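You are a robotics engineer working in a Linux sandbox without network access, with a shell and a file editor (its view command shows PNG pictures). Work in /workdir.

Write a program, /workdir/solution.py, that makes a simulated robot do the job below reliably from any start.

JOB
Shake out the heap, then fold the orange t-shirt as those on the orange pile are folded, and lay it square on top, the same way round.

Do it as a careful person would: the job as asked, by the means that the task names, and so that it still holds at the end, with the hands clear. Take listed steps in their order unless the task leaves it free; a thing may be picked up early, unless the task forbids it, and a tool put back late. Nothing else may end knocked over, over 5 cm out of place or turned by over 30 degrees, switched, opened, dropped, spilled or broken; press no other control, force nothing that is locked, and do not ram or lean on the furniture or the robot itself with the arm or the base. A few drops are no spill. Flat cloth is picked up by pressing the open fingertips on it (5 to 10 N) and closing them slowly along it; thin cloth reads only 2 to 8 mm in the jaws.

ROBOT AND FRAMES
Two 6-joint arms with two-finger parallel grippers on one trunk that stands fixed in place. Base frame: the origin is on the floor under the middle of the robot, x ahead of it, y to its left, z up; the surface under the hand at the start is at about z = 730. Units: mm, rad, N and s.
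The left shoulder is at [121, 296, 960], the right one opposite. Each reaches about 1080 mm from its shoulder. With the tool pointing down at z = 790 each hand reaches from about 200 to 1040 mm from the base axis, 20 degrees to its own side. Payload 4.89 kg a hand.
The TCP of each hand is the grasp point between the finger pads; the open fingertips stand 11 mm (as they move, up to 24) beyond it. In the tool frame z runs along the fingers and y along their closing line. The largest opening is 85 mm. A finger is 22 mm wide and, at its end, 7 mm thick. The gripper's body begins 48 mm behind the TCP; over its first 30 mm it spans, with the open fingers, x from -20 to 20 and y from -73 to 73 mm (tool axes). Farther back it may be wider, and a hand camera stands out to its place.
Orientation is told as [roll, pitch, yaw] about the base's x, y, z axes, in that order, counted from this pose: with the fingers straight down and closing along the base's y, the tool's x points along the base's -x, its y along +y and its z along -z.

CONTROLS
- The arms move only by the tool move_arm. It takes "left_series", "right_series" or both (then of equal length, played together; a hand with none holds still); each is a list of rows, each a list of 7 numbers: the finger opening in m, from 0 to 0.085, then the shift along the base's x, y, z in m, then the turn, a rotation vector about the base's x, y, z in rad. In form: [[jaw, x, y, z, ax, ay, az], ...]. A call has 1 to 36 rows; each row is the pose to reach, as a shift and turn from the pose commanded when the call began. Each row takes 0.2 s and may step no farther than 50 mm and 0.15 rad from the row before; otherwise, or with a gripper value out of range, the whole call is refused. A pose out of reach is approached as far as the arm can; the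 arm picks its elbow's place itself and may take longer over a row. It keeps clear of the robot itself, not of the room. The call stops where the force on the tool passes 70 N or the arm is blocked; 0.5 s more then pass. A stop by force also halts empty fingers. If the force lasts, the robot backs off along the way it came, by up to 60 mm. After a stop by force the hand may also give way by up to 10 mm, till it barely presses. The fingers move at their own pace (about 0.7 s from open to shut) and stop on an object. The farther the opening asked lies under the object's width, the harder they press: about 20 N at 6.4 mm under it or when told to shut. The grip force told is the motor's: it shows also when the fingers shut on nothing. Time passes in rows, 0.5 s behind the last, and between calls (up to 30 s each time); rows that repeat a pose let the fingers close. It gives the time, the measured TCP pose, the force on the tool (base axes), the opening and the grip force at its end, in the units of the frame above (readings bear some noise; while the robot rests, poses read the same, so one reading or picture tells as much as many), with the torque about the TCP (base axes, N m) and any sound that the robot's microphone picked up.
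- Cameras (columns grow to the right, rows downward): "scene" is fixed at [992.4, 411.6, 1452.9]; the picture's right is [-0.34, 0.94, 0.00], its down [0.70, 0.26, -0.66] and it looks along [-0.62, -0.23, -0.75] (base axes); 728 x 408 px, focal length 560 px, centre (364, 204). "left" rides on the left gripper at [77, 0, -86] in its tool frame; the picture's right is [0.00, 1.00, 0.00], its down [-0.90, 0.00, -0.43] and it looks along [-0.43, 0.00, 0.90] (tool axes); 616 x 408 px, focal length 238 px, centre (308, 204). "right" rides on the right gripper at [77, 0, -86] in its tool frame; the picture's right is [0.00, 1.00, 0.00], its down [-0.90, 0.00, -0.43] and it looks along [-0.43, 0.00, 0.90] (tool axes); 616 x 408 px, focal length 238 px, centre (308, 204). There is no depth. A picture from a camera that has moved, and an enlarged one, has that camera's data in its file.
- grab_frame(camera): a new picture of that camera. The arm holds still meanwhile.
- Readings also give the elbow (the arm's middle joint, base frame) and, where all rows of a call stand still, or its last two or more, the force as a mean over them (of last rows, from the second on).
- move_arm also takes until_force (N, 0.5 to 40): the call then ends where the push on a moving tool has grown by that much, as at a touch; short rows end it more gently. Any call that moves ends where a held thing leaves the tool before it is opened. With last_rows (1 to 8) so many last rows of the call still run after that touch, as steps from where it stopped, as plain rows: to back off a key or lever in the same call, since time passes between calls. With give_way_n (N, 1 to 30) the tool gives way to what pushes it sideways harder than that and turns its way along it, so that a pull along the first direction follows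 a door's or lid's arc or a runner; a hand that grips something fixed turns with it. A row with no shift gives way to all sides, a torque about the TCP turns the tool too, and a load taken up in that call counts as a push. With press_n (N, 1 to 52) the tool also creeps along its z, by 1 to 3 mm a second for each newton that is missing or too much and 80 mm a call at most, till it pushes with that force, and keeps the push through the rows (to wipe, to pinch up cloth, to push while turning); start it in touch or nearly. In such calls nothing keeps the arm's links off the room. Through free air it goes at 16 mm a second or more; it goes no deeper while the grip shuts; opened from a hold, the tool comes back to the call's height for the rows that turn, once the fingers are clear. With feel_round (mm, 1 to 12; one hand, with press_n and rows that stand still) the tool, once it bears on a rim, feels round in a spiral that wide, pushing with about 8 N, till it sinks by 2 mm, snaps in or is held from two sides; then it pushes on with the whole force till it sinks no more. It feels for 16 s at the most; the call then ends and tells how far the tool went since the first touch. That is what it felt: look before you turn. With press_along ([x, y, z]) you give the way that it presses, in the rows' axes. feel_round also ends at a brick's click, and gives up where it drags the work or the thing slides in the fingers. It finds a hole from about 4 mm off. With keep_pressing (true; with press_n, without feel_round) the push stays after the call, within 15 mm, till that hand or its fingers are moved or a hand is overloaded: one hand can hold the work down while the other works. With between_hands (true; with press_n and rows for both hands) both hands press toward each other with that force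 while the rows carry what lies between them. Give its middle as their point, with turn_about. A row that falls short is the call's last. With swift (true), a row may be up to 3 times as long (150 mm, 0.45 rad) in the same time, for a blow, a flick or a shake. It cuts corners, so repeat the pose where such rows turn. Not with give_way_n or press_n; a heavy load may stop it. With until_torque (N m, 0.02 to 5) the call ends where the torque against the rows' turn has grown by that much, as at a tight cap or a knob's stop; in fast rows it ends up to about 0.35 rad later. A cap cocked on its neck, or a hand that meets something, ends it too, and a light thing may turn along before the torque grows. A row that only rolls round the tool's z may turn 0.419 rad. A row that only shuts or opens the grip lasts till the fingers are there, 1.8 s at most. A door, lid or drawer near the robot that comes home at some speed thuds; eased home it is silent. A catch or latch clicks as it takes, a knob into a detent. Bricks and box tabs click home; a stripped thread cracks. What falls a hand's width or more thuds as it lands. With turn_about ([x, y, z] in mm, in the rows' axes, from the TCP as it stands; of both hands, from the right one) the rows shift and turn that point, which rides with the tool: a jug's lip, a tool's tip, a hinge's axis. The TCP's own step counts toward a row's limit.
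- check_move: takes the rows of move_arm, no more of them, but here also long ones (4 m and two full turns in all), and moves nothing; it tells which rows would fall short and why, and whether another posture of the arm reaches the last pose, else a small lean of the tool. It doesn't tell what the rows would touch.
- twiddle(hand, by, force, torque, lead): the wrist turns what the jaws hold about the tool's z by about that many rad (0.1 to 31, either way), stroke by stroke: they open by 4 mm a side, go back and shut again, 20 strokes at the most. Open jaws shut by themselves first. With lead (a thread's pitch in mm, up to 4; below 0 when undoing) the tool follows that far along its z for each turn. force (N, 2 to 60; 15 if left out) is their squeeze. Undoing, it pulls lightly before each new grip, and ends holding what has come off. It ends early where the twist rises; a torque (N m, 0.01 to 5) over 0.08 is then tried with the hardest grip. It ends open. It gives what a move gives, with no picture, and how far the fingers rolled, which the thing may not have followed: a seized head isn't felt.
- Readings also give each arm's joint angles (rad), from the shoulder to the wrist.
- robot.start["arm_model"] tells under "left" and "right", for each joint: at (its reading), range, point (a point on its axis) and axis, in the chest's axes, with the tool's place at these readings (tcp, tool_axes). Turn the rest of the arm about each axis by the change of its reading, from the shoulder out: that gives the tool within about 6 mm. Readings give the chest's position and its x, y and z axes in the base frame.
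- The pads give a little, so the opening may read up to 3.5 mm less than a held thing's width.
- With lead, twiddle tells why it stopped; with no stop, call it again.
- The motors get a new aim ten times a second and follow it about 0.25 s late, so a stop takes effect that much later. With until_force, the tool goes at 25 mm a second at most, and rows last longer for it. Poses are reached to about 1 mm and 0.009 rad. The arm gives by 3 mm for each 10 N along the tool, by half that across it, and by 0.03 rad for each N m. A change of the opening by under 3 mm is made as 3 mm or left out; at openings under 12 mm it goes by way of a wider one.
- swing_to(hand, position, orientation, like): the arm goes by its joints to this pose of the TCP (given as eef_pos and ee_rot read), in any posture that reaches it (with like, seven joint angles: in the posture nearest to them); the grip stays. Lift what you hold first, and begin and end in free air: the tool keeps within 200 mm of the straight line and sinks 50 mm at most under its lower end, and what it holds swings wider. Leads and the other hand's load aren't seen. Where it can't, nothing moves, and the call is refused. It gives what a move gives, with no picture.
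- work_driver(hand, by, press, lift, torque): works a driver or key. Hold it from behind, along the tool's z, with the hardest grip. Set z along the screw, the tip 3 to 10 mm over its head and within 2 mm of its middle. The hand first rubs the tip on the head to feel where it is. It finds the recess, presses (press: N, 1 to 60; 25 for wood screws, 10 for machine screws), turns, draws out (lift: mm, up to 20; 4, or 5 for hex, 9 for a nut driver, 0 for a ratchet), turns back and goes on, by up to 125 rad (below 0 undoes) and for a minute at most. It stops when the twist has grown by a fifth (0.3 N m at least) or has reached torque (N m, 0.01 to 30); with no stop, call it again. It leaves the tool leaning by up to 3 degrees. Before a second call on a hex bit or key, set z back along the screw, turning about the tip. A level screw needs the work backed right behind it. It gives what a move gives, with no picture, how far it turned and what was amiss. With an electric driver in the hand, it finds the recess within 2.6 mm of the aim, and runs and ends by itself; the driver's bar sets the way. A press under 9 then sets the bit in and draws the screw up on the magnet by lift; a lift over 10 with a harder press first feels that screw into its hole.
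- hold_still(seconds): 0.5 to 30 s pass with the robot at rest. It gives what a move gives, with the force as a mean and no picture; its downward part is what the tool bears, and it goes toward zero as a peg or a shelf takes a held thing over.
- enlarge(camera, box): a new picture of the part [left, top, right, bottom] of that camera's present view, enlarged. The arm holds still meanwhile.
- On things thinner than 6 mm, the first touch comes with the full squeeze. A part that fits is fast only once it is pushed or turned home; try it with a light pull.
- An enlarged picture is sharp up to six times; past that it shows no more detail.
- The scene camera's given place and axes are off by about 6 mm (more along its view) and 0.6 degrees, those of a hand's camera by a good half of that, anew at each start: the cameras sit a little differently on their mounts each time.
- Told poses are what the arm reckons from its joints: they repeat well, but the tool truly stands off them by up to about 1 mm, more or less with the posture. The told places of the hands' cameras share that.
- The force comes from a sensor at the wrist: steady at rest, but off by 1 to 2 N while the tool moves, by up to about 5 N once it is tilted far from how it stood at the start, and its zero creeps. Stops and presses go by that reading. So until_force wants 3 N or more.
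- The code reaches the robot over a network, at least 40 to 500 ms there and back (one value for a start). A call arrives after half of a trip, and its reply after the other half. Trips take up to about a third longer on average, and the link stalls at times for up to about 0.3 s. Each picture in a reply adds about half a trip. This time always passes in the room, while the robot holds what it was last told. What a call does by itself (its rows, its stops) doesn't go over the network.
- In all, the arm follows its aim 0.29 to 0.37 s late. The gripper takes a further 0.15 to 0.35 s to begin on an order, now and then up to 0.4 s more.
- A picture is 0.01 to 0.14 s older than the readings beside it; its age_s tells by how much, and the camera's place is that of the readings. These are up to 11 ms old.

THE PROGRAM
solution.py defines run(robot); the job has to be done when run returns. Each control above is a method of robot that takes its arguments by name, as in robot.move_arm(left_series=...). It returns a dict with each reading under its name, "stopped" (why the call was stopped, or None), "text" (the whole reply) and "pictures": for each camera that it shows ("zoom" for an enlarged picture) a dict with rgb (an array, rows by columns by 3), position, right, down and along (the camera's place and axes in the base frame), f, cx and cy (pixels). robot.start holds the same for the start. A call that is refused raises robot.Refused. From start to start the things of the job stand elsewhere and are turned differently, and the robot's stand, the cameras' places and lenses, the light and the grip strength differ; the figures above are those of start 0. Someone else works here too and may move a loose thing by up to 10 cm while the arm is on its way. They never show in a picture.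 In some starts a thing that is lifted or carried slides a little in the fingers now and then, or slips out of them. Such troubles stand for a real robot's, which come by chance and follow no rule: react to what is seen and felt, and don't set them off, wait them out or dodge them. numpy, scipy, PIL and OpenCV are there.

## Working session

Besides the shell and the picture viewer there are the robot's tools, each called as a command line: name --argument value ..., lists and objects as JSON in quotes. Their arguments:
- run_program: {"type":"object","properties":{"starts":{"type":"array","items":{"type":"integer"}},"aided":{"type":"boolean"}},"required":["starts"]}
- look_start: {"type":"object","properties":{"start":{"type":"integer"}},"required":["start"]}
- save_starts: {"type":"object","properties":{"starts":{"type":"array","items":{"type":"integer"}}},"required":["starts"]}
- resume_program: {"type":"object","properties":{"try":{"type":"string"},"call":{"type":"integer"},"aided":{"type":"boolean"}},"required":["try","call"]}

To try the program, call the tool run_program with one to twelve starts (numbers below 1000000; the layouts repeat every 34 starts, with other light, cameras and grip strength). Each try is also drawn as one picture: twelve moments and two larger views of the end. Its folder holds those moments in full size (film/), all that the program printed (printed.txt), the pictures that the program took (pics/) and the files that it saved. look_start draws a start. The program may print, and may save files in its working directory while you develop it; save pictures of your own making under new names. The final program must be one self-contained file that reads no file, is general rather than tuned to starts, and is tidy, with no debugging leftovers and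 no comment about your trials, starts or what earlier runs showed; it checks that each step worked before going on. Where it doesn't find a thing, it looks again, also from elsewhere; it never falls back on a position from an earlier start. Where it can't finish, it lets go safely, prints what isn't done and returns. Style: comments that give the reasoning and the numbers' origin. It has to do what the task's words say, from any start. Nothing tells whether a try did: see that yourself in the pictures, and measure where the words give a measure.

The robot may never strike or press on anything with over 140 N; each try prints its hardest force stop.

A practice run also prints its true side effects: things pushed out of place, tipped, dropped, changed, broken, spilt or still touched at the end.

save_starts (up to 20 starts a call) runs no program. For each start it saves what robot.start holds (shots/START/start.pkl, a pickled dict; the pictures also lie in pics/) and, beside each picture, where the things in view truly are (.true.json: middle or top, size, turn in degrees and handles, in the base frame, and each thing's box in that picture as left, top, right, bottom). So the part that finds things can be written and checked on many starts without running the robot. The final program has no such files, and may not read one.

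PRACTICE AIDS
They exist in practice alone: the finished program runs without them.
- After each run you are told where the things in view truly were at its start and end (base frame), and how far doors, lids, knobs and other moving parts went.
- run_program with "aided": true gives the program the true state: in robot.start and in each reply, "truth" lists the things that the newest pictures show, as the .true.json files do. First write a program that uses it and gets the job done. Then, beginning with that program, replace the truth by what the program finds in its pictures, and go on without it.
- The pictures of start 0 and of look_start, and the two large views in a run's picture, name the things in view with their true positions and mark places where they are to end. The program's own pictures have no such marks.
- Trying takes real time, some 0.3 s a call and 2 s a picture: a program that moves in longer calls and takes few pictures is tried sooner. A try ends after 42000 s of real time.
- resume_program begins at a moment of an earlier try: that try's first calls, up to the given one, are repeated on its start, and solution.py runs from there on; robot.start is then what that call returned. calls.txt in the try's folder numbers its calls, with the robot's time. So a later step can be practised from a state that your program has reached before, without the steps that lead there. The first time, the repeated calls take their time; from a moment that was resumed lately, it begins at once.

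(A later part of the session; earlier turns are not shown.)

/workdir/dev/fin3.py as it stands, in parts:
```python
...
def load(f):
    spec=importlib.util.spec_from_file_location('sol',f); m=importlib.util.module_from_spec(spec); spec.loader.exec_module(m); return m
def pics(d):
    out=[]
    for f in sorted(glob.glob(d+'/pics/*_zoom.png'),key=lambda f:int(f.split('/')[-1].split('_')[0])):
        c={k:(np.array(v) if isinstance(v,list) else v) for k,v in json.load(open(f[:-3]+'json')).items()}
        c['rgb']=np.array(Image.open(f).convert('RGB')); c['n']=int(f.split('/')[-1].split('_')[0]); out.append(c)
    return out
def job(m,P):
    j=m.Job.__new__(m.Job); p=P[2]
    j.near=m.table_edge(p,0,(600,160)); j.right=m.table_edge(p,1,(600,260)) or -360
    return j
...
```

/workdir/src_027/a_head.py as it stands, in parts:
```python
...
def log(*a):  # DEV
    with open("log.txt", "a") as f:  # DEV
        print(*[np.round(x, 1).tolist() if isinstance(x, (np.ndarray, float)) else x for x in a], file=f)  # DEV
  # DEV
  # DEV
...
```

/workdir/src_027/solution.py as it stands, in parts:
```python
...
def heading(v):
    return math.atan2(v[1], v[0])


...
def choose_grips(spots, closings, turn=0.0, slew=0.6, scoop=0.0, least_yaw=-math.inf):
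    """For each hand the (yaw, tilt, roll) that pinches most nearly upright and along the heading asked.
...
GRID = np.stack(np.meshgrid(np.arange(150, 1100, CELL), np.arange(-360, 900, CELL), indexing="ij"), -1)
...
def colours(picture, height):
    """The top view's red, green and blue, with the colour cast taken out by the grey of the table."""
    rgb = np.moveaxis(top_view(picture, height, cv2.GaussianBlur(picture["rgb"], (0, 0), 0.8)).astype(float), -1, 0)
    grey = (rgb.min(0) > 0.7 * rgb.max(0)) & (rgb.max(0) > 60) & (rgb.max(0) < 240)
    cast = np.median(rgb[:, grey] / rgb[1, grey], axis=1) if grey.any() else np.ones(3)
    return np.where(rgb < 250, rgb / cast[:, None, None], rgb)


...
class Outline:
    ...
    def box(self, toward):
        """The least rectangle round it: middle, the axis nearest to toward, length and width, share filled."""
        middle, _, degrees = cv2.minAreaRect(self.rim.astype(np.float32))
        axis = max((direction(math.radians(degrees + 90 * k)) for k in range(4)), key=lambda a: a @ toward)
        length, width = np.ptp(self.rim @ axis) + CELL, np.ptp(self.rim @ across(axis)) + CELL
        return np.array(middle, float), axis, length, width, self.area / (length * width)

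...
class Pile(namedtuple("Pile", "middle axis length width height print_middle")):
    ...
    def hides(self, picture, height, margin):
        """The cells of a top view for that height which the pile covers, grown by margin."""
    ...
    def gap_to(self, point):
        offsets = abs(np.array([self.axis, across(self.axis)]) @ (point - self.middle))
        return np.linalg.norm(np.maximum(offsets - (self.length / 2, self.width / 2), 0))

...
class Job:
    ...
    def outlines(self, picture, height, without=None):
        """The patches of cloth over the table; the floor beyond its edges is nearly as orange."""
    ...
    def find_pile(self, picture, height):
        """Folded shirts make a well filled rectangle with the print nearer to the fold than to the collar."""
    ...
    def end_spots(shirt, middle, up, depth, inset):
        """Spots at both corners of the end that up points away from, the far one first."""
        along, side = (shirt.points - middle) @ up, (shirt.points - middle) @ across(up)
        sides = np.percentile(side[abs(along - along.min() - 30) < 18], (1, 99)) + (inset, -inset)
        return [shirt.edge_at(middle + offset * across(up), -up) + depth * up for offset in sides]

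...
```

run_program --starts '[408,422,412,420,426,429,433,436,427,414,419,439]'

```text
start 408: the program ran to its end; ended at 221 s after 77 calls; force stops 0; side effects: none; picture: runs/027_start408/film.png
truly, at the start (base frame, mm): orange t-shirt middle [652.0, 344.0, 763.0], its own corners (two of the hem, then the upper outer ends) [[647.0, 300.0, 731.0], [641.0, 355.0, 732.0], [646.0, 460.0, 731.0], [715.0, 317.0, 733.0]], the middle of its top edge [649.0, 377.0, 782.0], 18% lying open; round brush middle [409.0, 679.0, 781.0], turned -91.0 degrees; rod oil bottle middle [409.0, 729.0, 786.0], turned -91.0 degrees; sheet cleaner bottle middle [410.0, 783.0, 789.0], turned -91.0 degrees; folded orange t-shirt middle [588.0, -11.0, 761.0], turned -98.0 degrees; caddy middle [410.0, 757.0, 746.0], turned -91.0 degrees; folded orange t-shirt middle [598.0, -15.0, 740.0], turned -100.0 degrees; glue stick middle [411.0, 835.0, 778.0], turned -91.0 degrees
truly, at the end (base frame, mm): orange t-shirt middle [569.0, -11.0, 786.0], its own corners (two of the hem, then the upper outer ends) [[646.0, -2.0, 773.0], [644.0, -68.0, 773.0], [619.0, 35.0, 786.0], [609.0, -80.0, 793.0]], the middle of its top edge [686.0, -32.0, 773.0], 26% lying open; folded orange t-shirt middle [588.0, -11.0, 761.0], turned -98.0 degrees; folded orange t-shirt middle [598.0, -15.0, 740.0], turned -100.0 degrees
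Done: the shirt lies folded on the pile.

start 422: the program ran to its end; ended at 212 s after 83 calls; force stops 0; side effects: none; picture: runs/027_start422/film.png
truly, at the start (base frame, mm): orange t-shirt middle [650.0, 402.0, 764.0], its own corners (two of the hem, then the upper outer ends) [[720.0, 410.0, 732.0], [663.0, 399.0, 731.0], [616.0, 499.0, 731.0], [702.0, 326.0, 731.0]], the middle of its top edge [560.0, 425.0, 732.0], 20% lying open; folded orange t-shirt middle [586.0, 11.0, 761.0], turned -85.0 degrees; folded orange t-shirt middle [598.0, 18.0, 740.0], turned -88.0 degrees; round brush middle [520.0, 715.0, 781.0], turned -62.0 degrees; rod oil bottle middle [497.0, 759.0, 786.0], turned -62.0 degrees; sheet cleaner bottle middle [472.0, 807.0, 789.0], turned -62.0 degrees; caddy middle [484.0, 784.0, 746.0], turned -62.0 degrees
truly, at the end (base frame, mm): orange t-shirt middle [562.0, 9.0, 787.0], its own corners (two of the hem, then the upper outer ends) [[639.0, 40.0, 773.0], [647.0, -24.0, 775.0], [560.0, 91.0, 773.0], [616.0, -52.0, 794.0]], the middle of its top edge [679.0, 12.0, 773.0], 24% lying open; folded orange t-shirt middle [586.0, 11.0, 761.0], turned -85.0 degrees; folded orange t-shirt middle [598.0, 18.0, 740.0], turned -88.0 degrees
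Done: the shirt lies folded on the pile.

start 412: the program ran to its end; ended at 207 s after 77 calls; force stops 0; side effects: none; picture: runs/027_start412/film.png
truly, at the start (base frame, mm): orange t-shirt middle [652.0, 394.0, 763.0], its own corners (two of the hem, then the upper outer ends) [[647.0, 350.0, 731.0], [641.0, 405.0, 732.0], [646.0, 510.0, 731.0], [715.0, 367.0, 733.0]], the middle of its top edge [649.0, 427.0, 782.0], 18% lying open; folded orange t-shirt middle [593.0, 55.0, 761.0], turned -68.0 degrees; folded orange t-shirt middle [600.0, 63.0, 740.0], turned -70.0 degrees; round brush middle [443.0, 663.0, 781.0], turned -95.0 degrees; rod oil bottle middle [447.0, 712.0, 786.0], turned -95.0 degrees; caddy middle [450.0, 740.0, 746.0], turned -95.0 degrees; sheet cleaner bottle middle [452.0, 766.0, 789.0], turned -95.0 degrees; glue stick middle [457.0, 818.0, 778.0], turned -95.0 degrees
truly, at the end (base frame, mm): orange t-shirt middle [572.0, 47.0, 787.0], its own corners (two of the hem, then the upper outer ends) [[641.0, 122.0, 773.0], [658.0, 31.0, 774.0], [576.0, 126.0, 785.0], [628.0, 9.0, 787.0]], the middle of its top edge [667.0, 94.0, 773.0], 25% lying open; folded orange t-shirt middle [592.0, 55.0, 761.0], turned -68.0 degrees; folded orange t-shirt middle [600.0, 63.0, 740.0], turned -70.0 degrees
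Done: the shirt lies folded on the pile.

start 420: the program ran to its end; ended at 199 s after 77 calls; force stops 0; side effects: none; picture: runs/027_start420/film.png
truly, at the start (base frame, mm): orange t-shirt middle [708.0, 326.0, 763.0], its own corners (two of the hem, then the upper outer ends) [[713.0, 370.0, 731.0], [719.0, 315.0, 732.0], [714.0, 210.0, 731.0], [645.0, 353.0, 733.0]], the middle of its top edge [711.0, 293.0, 782.0], 18% lying open; folded orange t-shirt middle [641.0, -6.0, 761.0], turned -70.0 degrees; folded orange t-shirt middle [649.0, 3.0, 740.0], turned -73.0 degrees; round brush middle [420.0, 588.0, 781.0], turned -93.0 degrees; rod oil bottle middle [422.0, 638.0, 786.0], turned -93.0 degrees; sheet cleaner bottle middle [425.0, 692.0, 789.0], turned -93.0 degrees; caddy middle [424.0, 666.0, 746.0], turned -93.0 degrees; glue stick middle [427.0, 744.0, 778.0], turned -93.0 degrees
truly, at the end (base frame, mm): orange t-shirt middle [633.0, -13.0, 786.0], its own corners (two of the hem, then the upper outer ends) [[693.0, 40.0, 773.0], [708.0, -28.0, 773.0], [656.0, 50.0, 781.0], [697.0, -60.0, 794.0]], the middle of its top edge [750.0, 35.0, 773.0], 27% lying open; folded orange t-shirt middle [641.0, -6.0, 761.0], turned -70.0 degrees; folded orange t-shirt middle [649.0, 3.0, 740.0], turned -73.0 degrees
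Done: the shirt lies folded on the pile.

start 426: the program ran to its end; ended at 198 s after 78 calls; force stops 0; side effects: none; picture: runs/027_start426/film.png
truly, at the start (base frame, mm): orange t-shirt middle [658.0, 426.0, 763.0], its own corners (two of the hem, then the upper outer ends) [[663.0, 470.0, 731.0], [669.0, 415.0, 732.0], [664.0, 310.0, 731.0], [595.0, 453.0, 733.0]], the middle of its top edge [661.0, 393.0, 782.0], 18% lying open; folded orange t-shirt middle [596.0, 71.0, 761.0], turned -86.0 degrees; folded orange t-shirt middle [608.0, 77.0, 740.0], turned -89.0 degrees; round brush middle [430.0, 740.0, 781.0], turned -76.0 degrees; rod oil bottle middle [418.0, 789.0, 786.0], turned -76.0 degrees; sheet cleaner bottle middle [405.0, 841.0, 789.0], turned -76.0 degrees; caddy middle [412.0, 816.0, 746.0], turned -76.0 degrees; glue stick middle [393.0, 892.0, 778.0], turned -76.0 degrees
truly, at the end (base frame, mm): orange t-shirt middle [598.0, 68.0, 787.0], its own corners (two of the hem, then the upper outer ends) [[644.0, 76.0, 773.0], [641.0, 10.0, 776.0], [654.0, 117.0, 776.0], [656.0, 7.0, 788.0]], the middle of its top edge [715.0, 90.0, 759.0], 26% lying open; folded orange t-shirt middle [596.0, 71.0, 761.0], turned -86.0 degrees; folded orange t-shirt middle [608.0, 77.0, 740.0], turned -89.0 degrees
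Done: the shirt lies folded on the pile.

start 429: the program ran to its end; ended at 192 s after 77 calls; force stops 0; side effects: none; picture: runs/027_start429/film.png
truly, at the start (base frame, mm): orange t-shirt middle [658.0, 426.0, 763.0], its own corners (two of the hem, then the upper outer ends) [[663.0, 470.0, 731.0], [669.0, 415.0, 732.0], [664.0, 310.0, 731.0], [595.0, 453.0, 733.0]], the middle of its top edge [661.0, 393.0, 782.0], 18% lying open; round brush middle [516.0, 774.0, 781.0], turned -77.0 degrees; rod oil bottle middle [505.0, 823.0, 786.0], turned -77.0 degrees; folded orange t-shirt middle [567.0, 33.0, 761.0], turned -94.0 degrees; folded orange t-shirt middle [577.0, 32.0, 740.0], turned -96.0 degrees; sheet cleaner bottle middle [493.0, 875.0, 789.0], turned -77.0 degrees; caddy middle [499.0, 850.0, 746.0], turned -77.0 degrees; glue stick middle [481.0, 926.0, 778.0], turned -77.0 degrees; tray middle [690.0, 890.0, 745.0], turned -90.0 degrees
truly, at the end (base frame, mm): orange t-shirt middle [565.0, 37.0, 786.0], its own corners (two of the hem, then the upper outer ends) [[632.0, 55.0, 773.0], [625.0, -6.0, 776.0], [607.0, 95.0, 795.0], [604.0, -31.0, 794.0]], the middle of its top edge [683.0, 34.0, 771.0], 25% lying open; folded orange t-shirt middle [567.0, 33.0, 761.0], turned -94.0 degrees; folded orange t-shirt middle [577.0, 32.0, 740.0], turned -96.0 degrees
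Done: the shirt lies folded on the pile.

start 433: the program ran to its end; ended at 225 s after 83 calls; force stops 0; side effects: none; picture: runs/027_start433/film.png
truly, at the start (base frame, mm): orange t-shirt middle [750.0, 302.0, 764.0], its own corners (two of the hem, then the upper outer ends) [[820.0, 310.0, 732.0], [763.0, 299.0, 731.0], [716.0, 399.0, 731.0], [802.0, 226.0, 731.0]], the middle of its top edge [660.0, 325.0, 732.0], 20% lying open; round brush middle [576.0, 699.0, 781.0], turned -58.0 degrees; folded orange t-shirt middle [662.0, -84.0, 761.0], turned -105.0 degrees; rod oil bottle middle [549.0, 741.0, 786.0], turned -58.0 degrees; folded orange t-shirt middle [671.0, -84.0, 740.0], turned -107.0 degrees; sheet cleaner bottle middle [520.0, 787.0, 789.0], turned -58.0 degrees; caddy middle [534.0, 765.0, 746.0], turned -58.0 degrees; glue stick middle [493.0, 831.0, 778.0], turned -58.0 degrees
truly, at the end (base frame, mm): orange t-shirt middle [657.0, -87.0, 787.0], its own corners (two of the hem, then the upper outer ends) [[716.0, -66.0, 773.0], [709.0, -141.0, 776.0], [707.0, -43.0, 784.0], [668.0, -163.0, 795.0]], the middle of its top edge [778.0, -119.0, 767.0], 26% lying open; folded orange t-shirt middle [661.0, -84.0, 761.0], turned -105.0 degrees; folded orange t-shirt middle [671.0, -84.0, 740.0], turned -107.0 degrees
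Done: the shirt lies folded on the pile.

start 436: the program ran to its end; ended at 804 s after 293 calls; force stops 0; side effects: none; picture: runs/027_start436/film.png
truly, at the start (base frame, mm): orange t-shirt middle [658.0, 376.0, 763.0], its own corners (two of the hem, then the upper outer ends) [[663.0, 420.0, 731.0], [669.0, 365.0, 732.0], [664.0, 260.0, 731.0], [595.0, 403.0, 733.0]], the middle of its top edge [661.0, 343.0, 782.0], 18% lying open; folded orange t-shirt middle [594.0, 69.0, 761.0], turned -66.0 degrees; folded orange t-shirt middle [601.0, 76.0, 740.0], turned -68.0 degrees; round brush middle [452.0, 769.0, 781.0], turned -100.0 degrees; rod oil bottle middle [461.0, 819.0, 786.0], turned -100.0 degrees
truly, at the end (base frame, mm): orange t-shirt middle [560.0, 275.0, 742.0], its own corners (two of the hem, then the upper outer ends) [[666.0, 301.0, 732.0], [814.0, 283.0, 744.0], [547.0, 188.0, 738.0], [338.0, 284.0, 738.0]], the middle of its top edge [413.0, 270.0, 732.0], 44% lying open; folded orange t-shirt middle [601.0, 76.0, 740.0], turned -68.0 degrees; folded orange t-shirt middle [594.0, 69.0, 761.0], turned -66.0 degrees; round brush middle [452.0, 769.0, 781.0], turned -100.0 degrees; rod oil bottle middle [461.0, 819.0, 786.0], turned -100.0 degrees; sheet cleaner bottle middle [470.0, 872.0, 789.0], turned -100.0 degrees; caddy middle [466.0, 846.0, 746.0], turned -100.0 degrees
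truly, parts that move: window handle turns from 0 (shut) to 90 (open) degrees: 0 at the start, 0 to 0 on the way, 0 at the end
Starting over: the fingers shut on nothing
While shaking out: stopped in row 11 (right hand): the held thing left the tool; the commanded pose is now the measured one
Starting over: the fingers shut on nothing
Starting over: the fingers shut on nothing
While shaking out: the fingers shut on nothing
Not done: the shirt is not folded neatly on the pile, because the fingers shut on nothing

start 427: the program ran to its end; ended at 436 s after 153 calls; force stops 0; side effects: none; picture: runs/027_start427/film.png
truly, at the start (base frame, mm): orange t-shirt middle [658.0, 426.0, 763.0], its own corners (two of the hem, then the upper outer ends) [[663.0, 470.0, 731.0], [669.0, 415.0, 732.0], [664.0, 310.0, 731.0], [595.0, 453.0, 733.0]], the middle of its top edge [661.0, 393.0, 782.0], 18% lying open; folded orange t-shirt middle [591.0, 57.0, 761.0], turned -112.0 degrees; folded orange t-shirt middle [600.0, 61.0, 740.0], turned -115.0 degrees; round brush middle [516.0, 822.0, 781.0], turned -72.0 degrees; rod oil bottle middle [501.0, 870.0, 786.0], turned -72.0 degrees
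truly, at the end (base frame, mm): orange t-shirt middle [562.0, 67.0, 787.0], its own corners (two of the hem, then the upper outer ends) [[646.0, 67.0, 774.0], [613.0, -8.0, 773.0], [603.0, 116.0, 782.0], [582.0, -6.0, 801.0]], the middle of its top edge [672.0, 14.0, 773.0], 24% lying open; folded orange t-shirt middle [591.0, 58.0, 761.0], turned -112.0 degrees; folded orange t-shirt middle [600.0, 62.0, 740.0], turned -115.0 degrees
truly, parts that move: window handle turns from 0 (shut) to 90 (open) degrees: 0 at the start, 0 to 0 on the way, 0 at the end
Starting over: the shirt does not lie square on the pile
Done: the shirt lies folded on the pile.

start 414: the program ran to its end; ended at 223 s after 77 calls; force stops 0; side effects: none; picture: runs/027_start414/film.png
truly, at the start (base frame, mm): orange t-shirt middle [708.0, 326.0, 763.0], its own corners (two of the hem, then the upper outer ends) [[713.0, 370.0, 731.0], [719.0, 315.0, 732.0], [714.0, 210.0, 731.0], [645.0, 353.0, 733.0]], the middle of its top edge [711.0, 293.0, 782.0], 18% lying open; folded orange t-shirt middle [638.0, -53.0, 761.0], turned -100.0 degrees; round brush middle [423.0, 562.0, 781.0], turned -94.0 degrees; folded orange t-shirt middle [648.0, -56.0, 740.0], turned -103.0 degrees; rod oil bottle middle [426.0, 612.0, 786.0], turned -94.0 degrees; sheet cleaner bottle middle [430.0, 666.0, 789.0], turned -94.0 degrees; caddy middle [429.0, 640.0, 746.0], turned -94.0 degrees; glue stick middle [434.0, 718.0, 778.0], turned -94.0 degrees
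truly, at the end (base frame, mm): orange t-shirt middle [620.0, -61.0, 788.0], its own corners (two of the hem, then the upper outer ends) [[701.0, -45.0, 773.0], [684.0, -102.0, 773.0], [687.0, -31.0, 782.0], [639.0, -133.0, 793.0]], the middle of its top edge [731.0, -75.0, 773.0], 25% lying open; folded orange t-shirt middle [638.0, -53.0, 761.0], turned -100.0 degrees; folded orange t-shirt middle [648.0, -56.0, 740.0], turned -103.0 degrees
Done: the shirt lies folded on the pile.

start 419: the program ran to its end; ended at 723 s after 272 calls; force stops 0; side effects: none; picture: runs/027_start419/film.png
truly, at the start (base frame, mm): orange t-shirt middle [752.0, 394.0, 763.0], its own corners (two of the hem, then the upper outer ends) [[747.0, 350.0, 731.0], [741.0, 405.0, 732.0], [746.0, 510.0, 731.0], [815.0, 367.0, 733.0]], the middle of its top edge [749.0, 427.0, 782.0], 18% lying open; folded orange t-shirt middle [682.0, 11.0, 761.0], turned -68.0 degrees; folded orange t-shirt middle [690.0, 19.0, 740.0], turned -70.0 degrees; round brush middle [591.0, 745.0, 781.0], turned -102.0 degrees
truly, at the end (base frame, mm): orange t-shirt middle [664.0, 12.0, 786.0], its own corners (two of the hem, then the upper outer ends) [[728.0, 42.0, 773.0], [756.0, -18.0, 773.0], [683.0, 85.0, 785.0], [734.0, -19.0, 793.0]], the middle of its top edge [772.0, 53.0, 773.0], 25% lying open; folded orange t-shirt middle [682.0, 11.0, 761.0], turned -68.0 degrees; folded orange t-shirt middle [690.0, 19.0, 740.0], turned -70.0 degrees
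Starting over: the shirt does not lie square on the pile
Starting over: the shirt does not lie square on the pile
Done: the shirt lies folded on the pile.

start 439: the program ran to its end; ended at 395 s after 154 calls; force stops 0; side effects: none; picture: runs/027_start439/film.png
truly, at the start (base frame, mm): orange t-shirt middle [650.0, 402.0, 764.0], its own corners (two of the hem, then the upper outer ends) [[720.0, 410.0, 732.0], [663.0, 399.0, 731.0], [616.0, 499.0, 731.0], [702.0, 326.0, 731.0]], the middle of its top edge [560.0, 425.0, 732.0], 20% lying open; folded orange t-shirt middle [584.0, 34.0, 761.0], turned -108.0 degrees; folded orange t-shirt middle [593.0, 36.0, 740.0], turned -110.0 degrees; round brush middle [470.0, 715.0, 781.0], turned -99.0 degrees; rod oil bottle middle [478.0, 764.0, 786.0], turned -99.0 degrees; sheet cleaner bottle middle [486.0, 818.0, 789.0], turned -99.0 degrees; caddy middle [482.0, 792.0, 746.0], turned -99.0 degrees; glue stick middle [494.0, 869.0, 778.0], turned -99.0 degrees
truly, at the end (base frame, mm): orange t-shirt middle [570.0, 39.0, 786.0], its own corners (two of the hem, then the upper outer ends) [[656.0, 41.0, 773.0], [611.0, -35.0, 773.0], [619.0, 81.0, 783.0], [619.0, -25.0, 784.0]], the middle of its top edge [682.0, 0.0, 773.0], 27% lying open; folded orange t-shirt middle [583.0, 35.0, 761.0], turned -108.0 degrees; folded orange t-shirt middle [593.0, 36.0, 740.0], turned -110.0 degrees
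Starting over: the shirt does not lie square on the pile
Done: the shirt lies folded on the pile.
```

```bash
cd /workdir; md5sum solution.py; ls runs/027_start436 runs/027_start436/pics | head -20; python3 dev/fin3.py all runs/027_start* | cut -c1-150
```

```text
c4abde7d50b53db027a7a0ce8dd6e4e0  solution.py
runs/027_start436:
calls.txt
film
film.png
pics
printed.txt
solution.py

runs/027_start436/pics:
000_left.json
000_left.png
000_right.json
000_right.png
000_scene.json
000_scene.png
002_zoom.json
002_zoom.png
005_zoom.json
005_zoom.png
007_zoom.json
027_start408 103 pile 220x180 overhang far,left,near,right [1.7, -1.9, 7.4, 5.3] shift [11.6, 4.8] bulge 3.3
027_start412 104 pile 220x181 overhang far,left,near,right [-3.6, 2.7, 10.9, 10.5] shift [-1.7, 4.7] bulge 10.4
027_start414 104 pile 221x181 overhang far,left,near,right [0.8, -3.0, 3.3, 17.9] shift [6.7, -2.6] bulge 9.8
027_start419 102 pile 222x180 overhang far,left,near,right [-0.0, -0.2, -1.9, 1.7] shift [-18.5, 9.5] bulge 53.9
027_start419 235 pile 223x180 overhang far,left,near,right [-27.0, 5.3, -31.8, -2.5] shift [26.0, 1.4] bulge 23.4
027_start419 320 pile 224x180 overhang far,left,near,right [2.0, 7.0, 0.2, 4.6] shift [26.7, 15.3] bulge 10.0
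027_start420 103 pile 222x184 overhang far,left,near,right [16.7, -4.2, 6.0, 4.7] shift [19.9, -0.2] bulge 3.2
027_start422 111 pile 220x182 overhang far,left,near,right [-3.3, -2.9, 10.7, -2.9] shift [-0.4, -1.8] bulge 2.6
027_start426 103 pile 217x179 overhang far,left,near,right [15.2, 2.1, -4.5, 1.4] shift [32.0, 7.9] bulge 7.5
027_start427 104 pile 221x181 overhang far,left,near,right [3.4, 12.2, 8.1, -2.9] shift [7.5, 14.8] bulge 12.4
027_start427 192 pile 221x181 overhang far,left,near,right [-3.6, -3.6, 18.5, 4.2] shift [-1.2, 3.5] bulge 8.5
027_start429 104 pile 219x179 overhang far,left,near,right [12.0, 4.8, -3.8, -3.0] shift [27.4, 14.3] bulge 6.1
027_start433 110 pile 219x179 overhang far,left,near,right [17.9, -2.9, -4.2, 0.2] shift [25.8, 3.6] bulge 2.5
027_start439 109 pile 221x182 overhang far,left,near,right [10.4, -1.0, 4.1, 12.3] shift [13.0, 2.6] bulge 13.9
027_start439 192 pile 221x182 overhang far,left,near,right [9.1, 7.2, 4.1, 0.9] shift [9.8, 8.1] bulge 6.3
```

View /workdir/view/a.png

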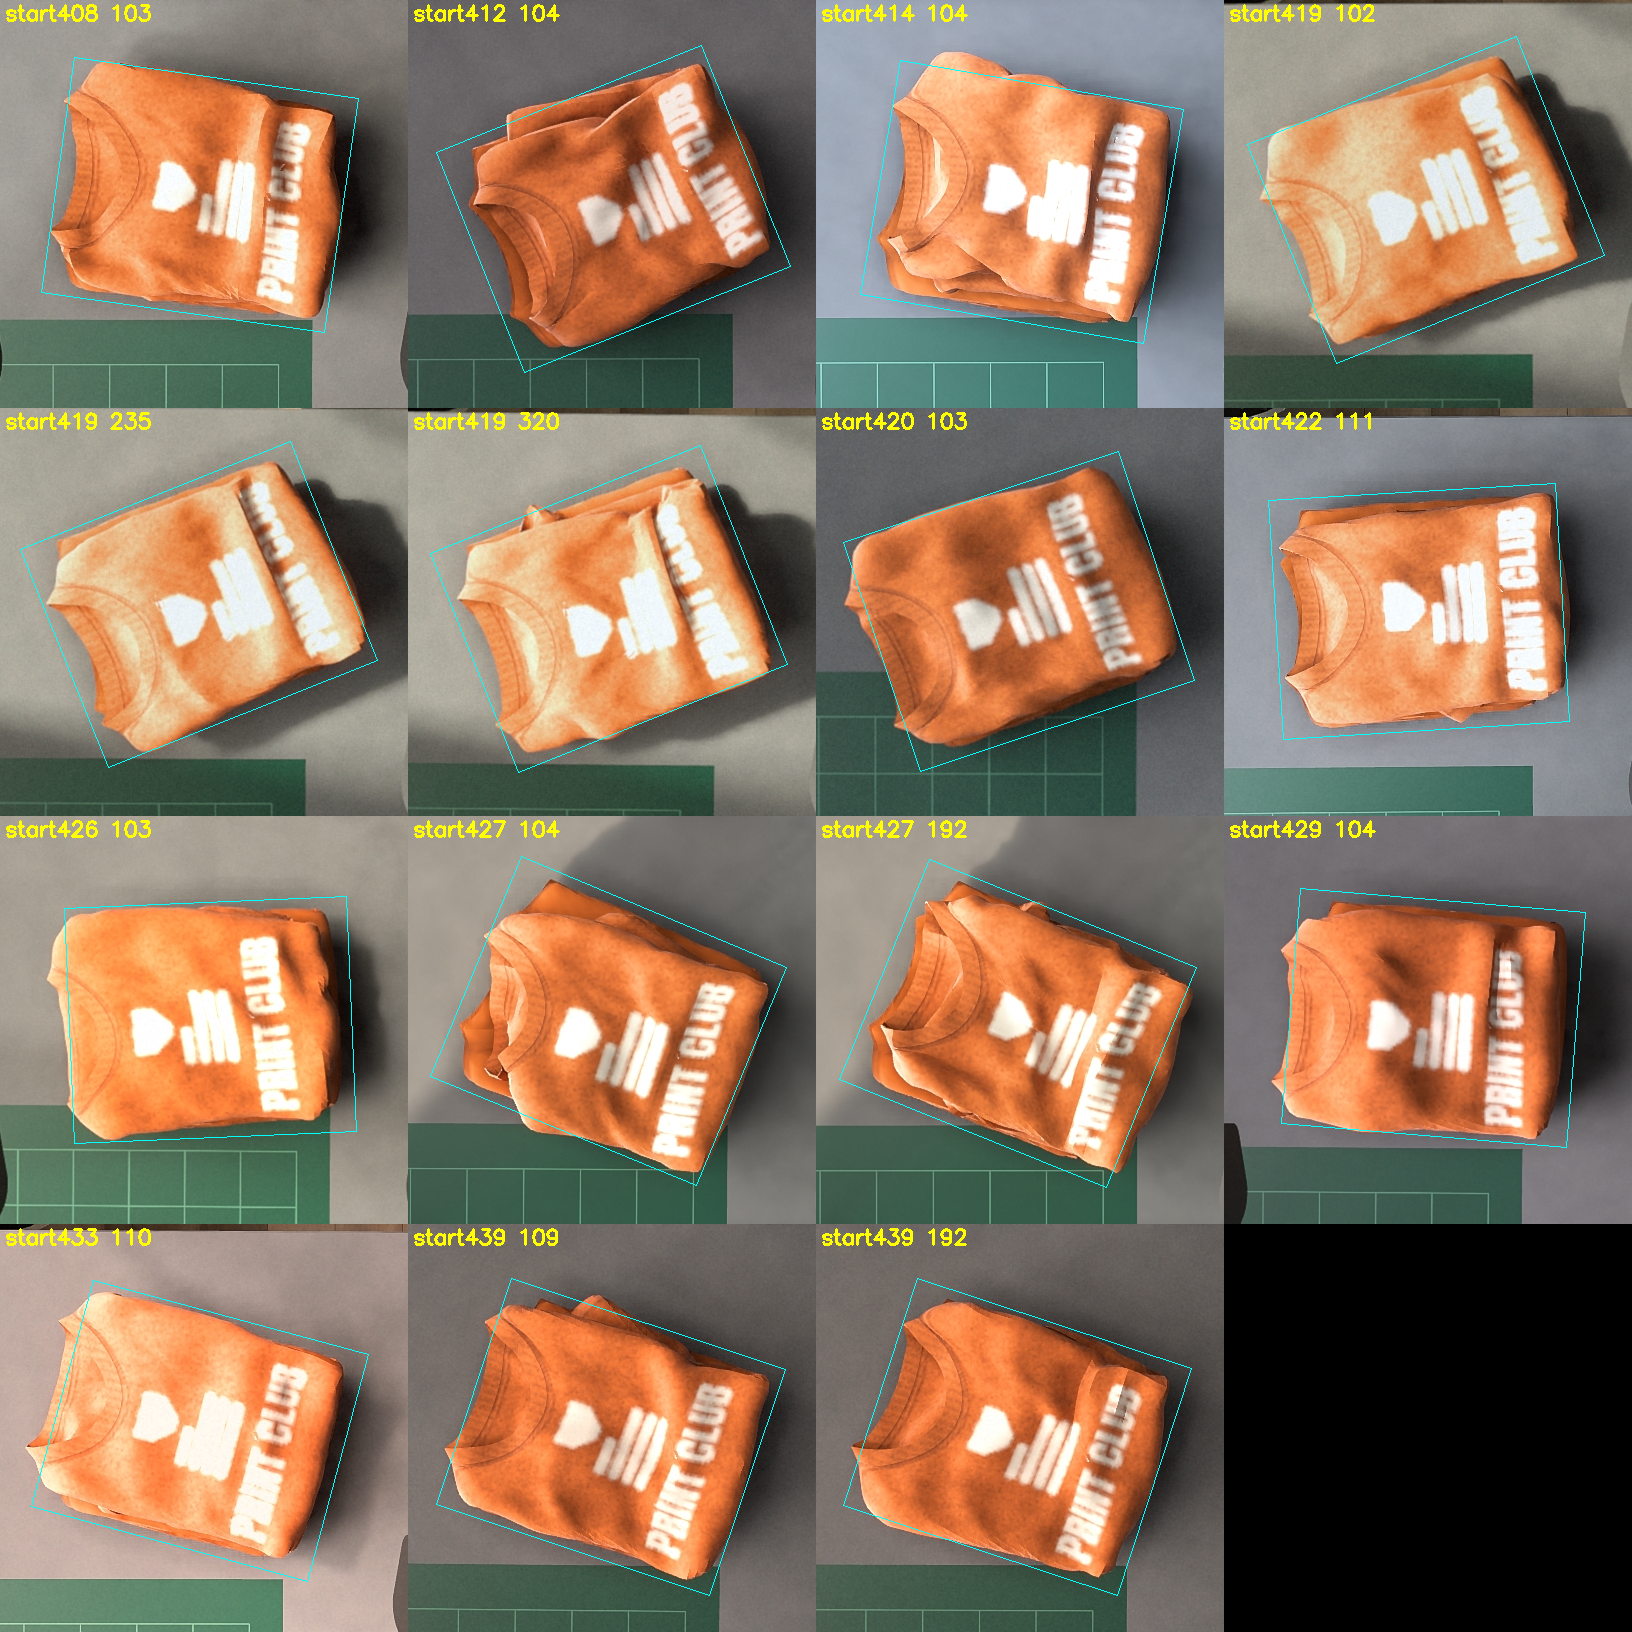

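```bash
cd /workdir; cat dev/all3.py | head -30; python3 dev/all3.py runs/027_start436 0 999 9 0.66; cat runs/027_start436/calls.txt | awk '{printf "%s:%s ", $1, substr($4,1,1)}' | cut -c1-2500
```

```text
"""Stripped runs: the lane looks with what the program made of them."""
import sys; sys.path.insert(0,'/workdir/dev')
from fin3 import *
d=sys.argv[1]; lo,hi=int(sys.argv[2]),int(sys.argv[3]); cols=int(sys.argv[4]); k=float(sys.argv[5])
m=load(sys.argv[6] if len(sys.argv)>6 else d+'/solution.py'); P=pics(d); j=job(m,P); pile=j.find_pile(P[3],41); tiles=[]
for p in P[4:]:
    if p['f']>500 or not lo<=p['n']<=hi: continue
    f=j.outlines(p,5,pile.hides(p,5,6))
    im=np.moveaxis(m.colours(p,5),0,-1).clip(0,255).astype(np.uint8)
    txt='%d'%p['n']; t2=''
    if f:
        s=f[0]; h=s.hem(); txt+=' A%.2f P%d'%(s.area/145000,len(s.print)*4)
        if h:
            mid=np.mean(h[0],0); c,ax,mis=s.collar(mid,h[1]); off=abs((s.print.mean(0)-mid)@m.across(m.unit(c-mid))) if s.face_up else 0
            t2='L%.0f W%.0f m%.1f o%.0f %s'%(m.distance(c,mid),m.distance(*h[0]),mis,off,'FLAT' if s.laid_flat(*h) else '')
    print(txt,t2)
    y0=int((pile.left_edge()-80+360)/2); im=im[15:385,y0:y0+320][::-1,::-1]
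    im=cv2.resize(np.ascontiguousarray(im),None,fx=k,fy=k,interpolation=cv2.INTER_AREA)
    cv2.putText(im,txt,(3,13),0,0.45,(255,255,0),1); cv2.putText(im,t2,(3,27),0,0.45,(255,255,0),1); tiles.append(im)
while len(tiles)%cols: tiles.append(np.zeros_like(tiles[0]))
cv2.imwrite('view/a.png',np.vstack([np.hstack(tiles[k:k+cols]) for k in range(0,len(tiles),cols)])[...,::-1])
16 A0.19 P0 
26 A0.42 P0 
39 A0.67 P0 
52 A0.76 P92 L331 W316 m6.8 o0 
62 A0.98 P5624 L439 W321 m2.0 o2 FLAT
72 A0.80 P0 L438 W252 m5.8 o0 
80 A0.51 P0 
95 A0.42 P0 
107 A0.42 P0 
117 A0.54 P0 
130 A0.86 P4324 L359 W317 m6.6 o17 
141 A0.96 P5700 L438 W316 m2.2 o10 FLAT
149 A0.80 P0 
156 A0.51 P0 
170 A0.47 P1544 
180 A0.58 P1968 
190 A0.83 P0 L377 W303 m8.1 o0 
198 A0.99 P0 L440 W300 m2.1 o0 FLAT
205 A0.84 P5560 L408 W318 m4.9 o43 
215 A0.76 P0 L336 W316 m8.1 o0 
223 A1.00 P0 L438 W316 m1.7 o0 FLAT
231 A1.00 P5708 L435 W310 m2.4 o9 FLAT
239 A0.79 P0 
245 A0.49 P0 
255 A0.49 P0 
261 A0.44 P0 
268 A0.36 P0 
281 A0.41 P0 
291 A0.73 P1888 
302 A0.78 P0 L340 W312 m5.3 o0 
310 A1.01 P0 L446 W312 m2.2 o0 FLAT
317 A1.00 P5964 L439 W302 m1.8 o6 FLAT
325 A0.80 P0 L430 W253 m3.6 o0 
331 A0.50 P0 
1:m 2:e 3:m 4:e 5:m 6:e 7:m 8:e 9:m 10:m 11:m 12:m 13:e 14:m 15:m 16:m 17:m 18:m 19:m 20:m 21:e 22:m 23:m 24:m 25:m 26:m 27:m 28:m 29:m 30:e 31:m 32:m 33:m 34:m 35:m 36:m 37:m 38:m 39:e 40:m 41:m 42:m 43:m 44:m 45:m 46:e 47:m 48:m 49:m 50:m 51:m 52:m 53:m 54:e 55:m 56:m 57:m 58:m 59:m 60:e 61:m 62:m 63:m 64:m 65:m 66:m 67:m 68:m 69:m 70:m 71:m 72:e 73:m 74:m 75:m 76:m 77:m 78:m 79:m 80:m 81:e 82:m 83:m 84:m 85:m 86:m 87:m 88:m 89:m 90:e 91:m 92:m 93:m 94:m 95:m 96:m 97:m 98:m 99:m 100:m 101:e 102:m 103:m 104:m 105:m 106:m 107:m 108:m 109:m 110:e 111:m 112:m 113:m 114:m 115:m 116:m 117:e 118:m 119:m 120:m 121:m 122:m 123:e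 124:m 125:m 126:m 127:m 128:m 129:m 130:m 131:m 132:m 133:m 134:m 135:e 136:m 137:m 138:m 139:m 140:m 141:m 142:m 143:m 144:e 145:m 146:m 147:m 148:m 149:m 150:m 151:m 152:m 153:e 154:m 155:m 156:m 157:m 158:m 159:m 160:e 161:m 162:m 163:m 164:m 165:m 166:m 167:e 168:m 169:m 170:m 171:m 172:m 173:m 174:m 175:m 176:e 177:m 178:m 179:m 180:m 181:m 182:m 183:e 184:m 185:m 186:m 187:m 188:m 189:m 190:e 191:m 192:m 193:m 194:m 195:m 196:m 197:e 198:m 199:m 200:m 201:m 202:m 203:e 204:m 205:m 206:m 207:m 208:m 209:m 210:m 211:m 212:e 213:m 214:m 215:m 216:m 217:m 218:e 219:m 220:m 221:m 222:m 223:m 224:e 225:m 226:m 227:m 228:m 229:m 230:m 231:m 232:m 233:m 234:m 235:m 236:e 237:m 238:m 239:m 240:m 241:m 242:m 243:m 244:m 245:e 246:m 247:m 248:m 249:m 250:m 251:m 252:m 253:m 254:m 255:m 256:e 257:m 258:m 259:m 260:m 261:m 262:m 263:e 264:m 265:m 266:m 267:m 268:m 269:m 270:e 271:m 272:m 273:m 274:m 275:m 276:m 277:e 278:m 279:m 280:m 281:m 282:m 283:e 284:m 285:m 286:m 287:m 288:m 289:m 290:m 291:m 292:m 293:m 
```

View /workdir/view/a.png

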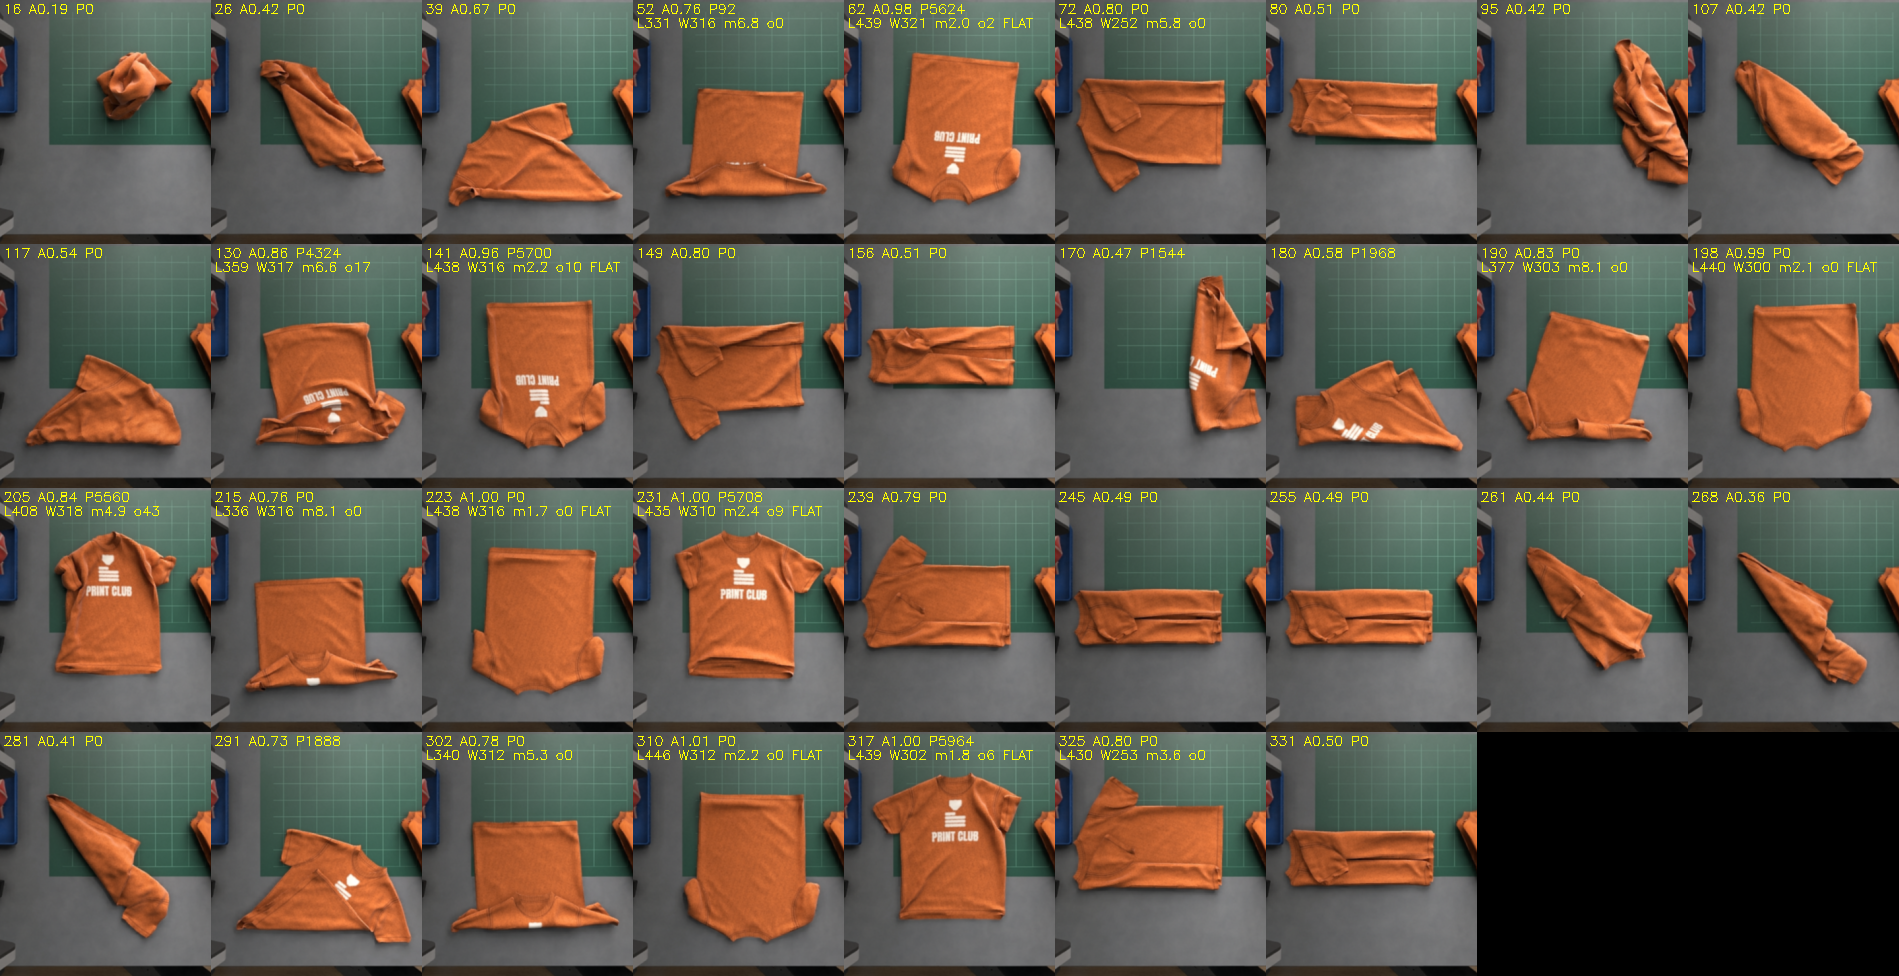

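```bash
cd /workdir; cat > dev/cal.py <<'E'
import sys; sys.path.insert(0,'/workdir/dev')
from fin3 import *
TRUE={408:(588,-11),422:(586,11),412:(593,55),420:(641,-6),426:(596,71),429:(567,33),433:(662,-84),436:(594,69),427:(591,57),414:(638,-53),419:(682,11),439:(584,34)}
def cam_error(m,P):
    place=np.array([460.,380.]); cell=np.round((place-m.GRID[0,0])/m.CELL).astype(int)
    w=np.s_[cell[0]-56:cell[0]+200,cell[1]-50:cell[1]+50]
    t,u=(np.log(m.colours(p,0)[1][w]+10) for p in P[:2])
    sh,match=cv2.phaseCorrelate(t,u,cv2.createHanningWindow(u.shape[::-1],cv2.CV_64F))
    return (np.array(sh[::-1])*m.CELL/2 if match>0.1 and math.hypot(*sh)*m.CELL<50 else np.zeros(2)),match
def fixed(m,d):
    P=pics(d); e,match=cam_error(m,P)
    for p in P[2:]: p['position']=p['position']-[*e,0]
    return P,e,match
if __name__=='__main__':
  for s in TRUE:
    d='runs/027_start%d'%s; m=load(d+'/solution.py'); P,e,match=fixed(m,d); j=job(m,P); pile=j.find_pile(P[3],41)
    wide=j.find_pile(P[2],41)
    print(s,'err',e.round(1),'match %.2f'%match,'pile-true',(pile.middle-TRUE[s]).round(1),'wide',(wide.middle-TRUE[s]).round(1) if wide else None)
    if s==436:
        for p in P:
            if p['n'] in (80,156,245,255,331):
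                st=j.outlines(p,5,pile.hides(p,5,6))[0]; mid,up,L,W,f=st.box(m.LEFT)
                spare=min(pile.gap_to(c) for c in m.Job.end_spots(st,mid,up,0,15))-26
                spots=dict(zip(m.HANDS,m.Job.end_spots(st,mid,up,12,15)))
                g=m.choose_grips(spots,dict.fromkeys(m.HANDS,m.heading(up)),slew=0.4,scoop=np.clip(spare/41,0,.2))
                print('   ',p['n'],'L %.0f W %.0f spare %.0f'%(L,W,spare),{h:v.round() for h,v in spots.items()},{h:np.round(v,2) for h,v in g.items()})
E
python3 dev/cal.py; sed -n '58,75p;122,135p;200,215p' runs/027_start436/calls.txt | tr '\n' ';'; ls runs/027_start436/film; ls runs/027_start436/pics | sed 's/^[0-9]*_//' | sort | uniq -c
```

```text
408 err [ 2.7 -5.1] match 0.78 pile-true [-1.8  2.5] wide [-2.4  9.3]
422 err [4.6 0.2] match 0.83 pile-true [-4.2 -0.2] wide [-0.9  5.6]
412 err [2.9 4.8] match 0.74 pile-true [-0.8  2.1] wide [0.5 8.8]
420 err [1.7 1.3] match 0.85 pile-true [-1.4 -0.1] wide [-2.   7.7]
426 err [-6.6  0.2] match 0.87 pile-true [-0.7 -0. ] wide [-3.3  6.4]
429 err [-5.7  0.9] match 0.87 pile-true [-0.6  1.2] wide [-0.6  8.1]
433 err [2.5 1.4] match 0.84 pile-true [-2.3  1.5] wide [-6.5 10.7]
436 err [-2.  6.] match 0.78 pile-true [-2.5 -1.7] wide [-1.6  1.2]
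    80 L 449 W 175 spare 16 {'left': array([648., 252.]), 'right': array([509., 254.])} {'left': array([-0.05, -0.2 ,  0.2 ]), 'right': array([-0.05,  0.2 ,  0.2 ])}
    156 L 446 W 180 spare 17 {'left': array([655., 254.]), 'right': array([509., 256.])} {'left': array([ 0. , -0.3,  0.2]), 'right': array([ 0. , -0. ,  0.2])}
    245 L 452 W 169 spare 45 {'left': array([593., 260.]), 'right': array([465., 264.])} {'left': array([ 0.01, -0.2 ,  0.2 ]), 'right': array([0.01, 0.2 , 0.2 ])}
    255 L 448 W 169 spare 49 {'left': array([593., 264.]), 'right': array([465., 266.])} {'left': array([ 0.01, -0.2 ,  0.2 ]), 'right': array([0.01, 0.2 , 0.2 ])}
    331 L 451 W 172 spare 38 {'left': array([605., 258.]), 'right': array([473., 264.])} {'left': array([-0.01, -0.2 ,  0.2 ]), 'right': array([-0.01,  0.2 ,  0.2 ])}
427 err [0.9 2.7] match 0.82 pile-true [-0.3  1.4] wide [-1.6  7.8]
414 err [-1.9 -0.4] match 0.95 pile-true [ 2.4 -1. ] wide [2.4 8. ]
419 err [ 2.4 -1.4] match 0.85 pile-true [-1.2  1.8] wide [-4.7  6.9]
439 err [1.2 7.9] match 0.71 pile-true [-2.3 -0.9] wide [-3.2  3.4]
58 144.8 s move_arm;59 147.2 s move_arm;60 147.4 s enlarge;61 150.2 s move_arm;62 154.6 s move_arm;63 156.8 s move_arm;64 161.0 s move_arm;65 163.2 s move_arm;66 165.8 s move_arm;67 168.4 s move_arm;68 170.6 s move_arm;69 178.3 s move_arm;70 181.2 s move_arm;71 184.7 s move_arm;72 184.8 s enlarge;73 189.0 s move_arm;74 191.8 s move_arm;75 195.1 s move_arm;122 331.4 s move_arm;123 331.5 s enlarge;124 334.3 s move_arm;125 336.9 s move_arm;126 338.9 s move_arm;127 341.5 s move_arm;128 343.7 s move_arm;129 346.3 s move_arm;130 349.0 s move_arm;131 351.9 s move_arm;132 358.8 s move_arm;133 361.0 s move_arm;134 363.9 s move_arm;135 364.0 s enlarge;200 546.2 s move_arm;201 548.2 s move_arm;202 550.8 s move_arm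;203 550.9 s enlarge;204 553.6 s move_arm;205 558.4 s move_arm;206 560.6 s move_arm;207 563.2 s move_arm;208 565.4 s move_arm;209 568.0 s move_arm;210 570.6 s move_arm;211 573.5 s move_arm;212 573.6 s enlarge;213 577.2 s move_arm;214 579.6 s move_arm;215 586.7 s move_arm;00_0s.png
01_26s.png
02_69s.png
03_92s.png
04_127s.png
05_189s.png
06_242s.png
07_344s.png
08_430s.png
09_537s.png
10_739s.png
11_804s.png
      1 left.json
      1 left.png
      1 right.json
      1 right.png
      1 scene.json
      1 scene.png
     38 zoom.json
     38 zoom.png
```

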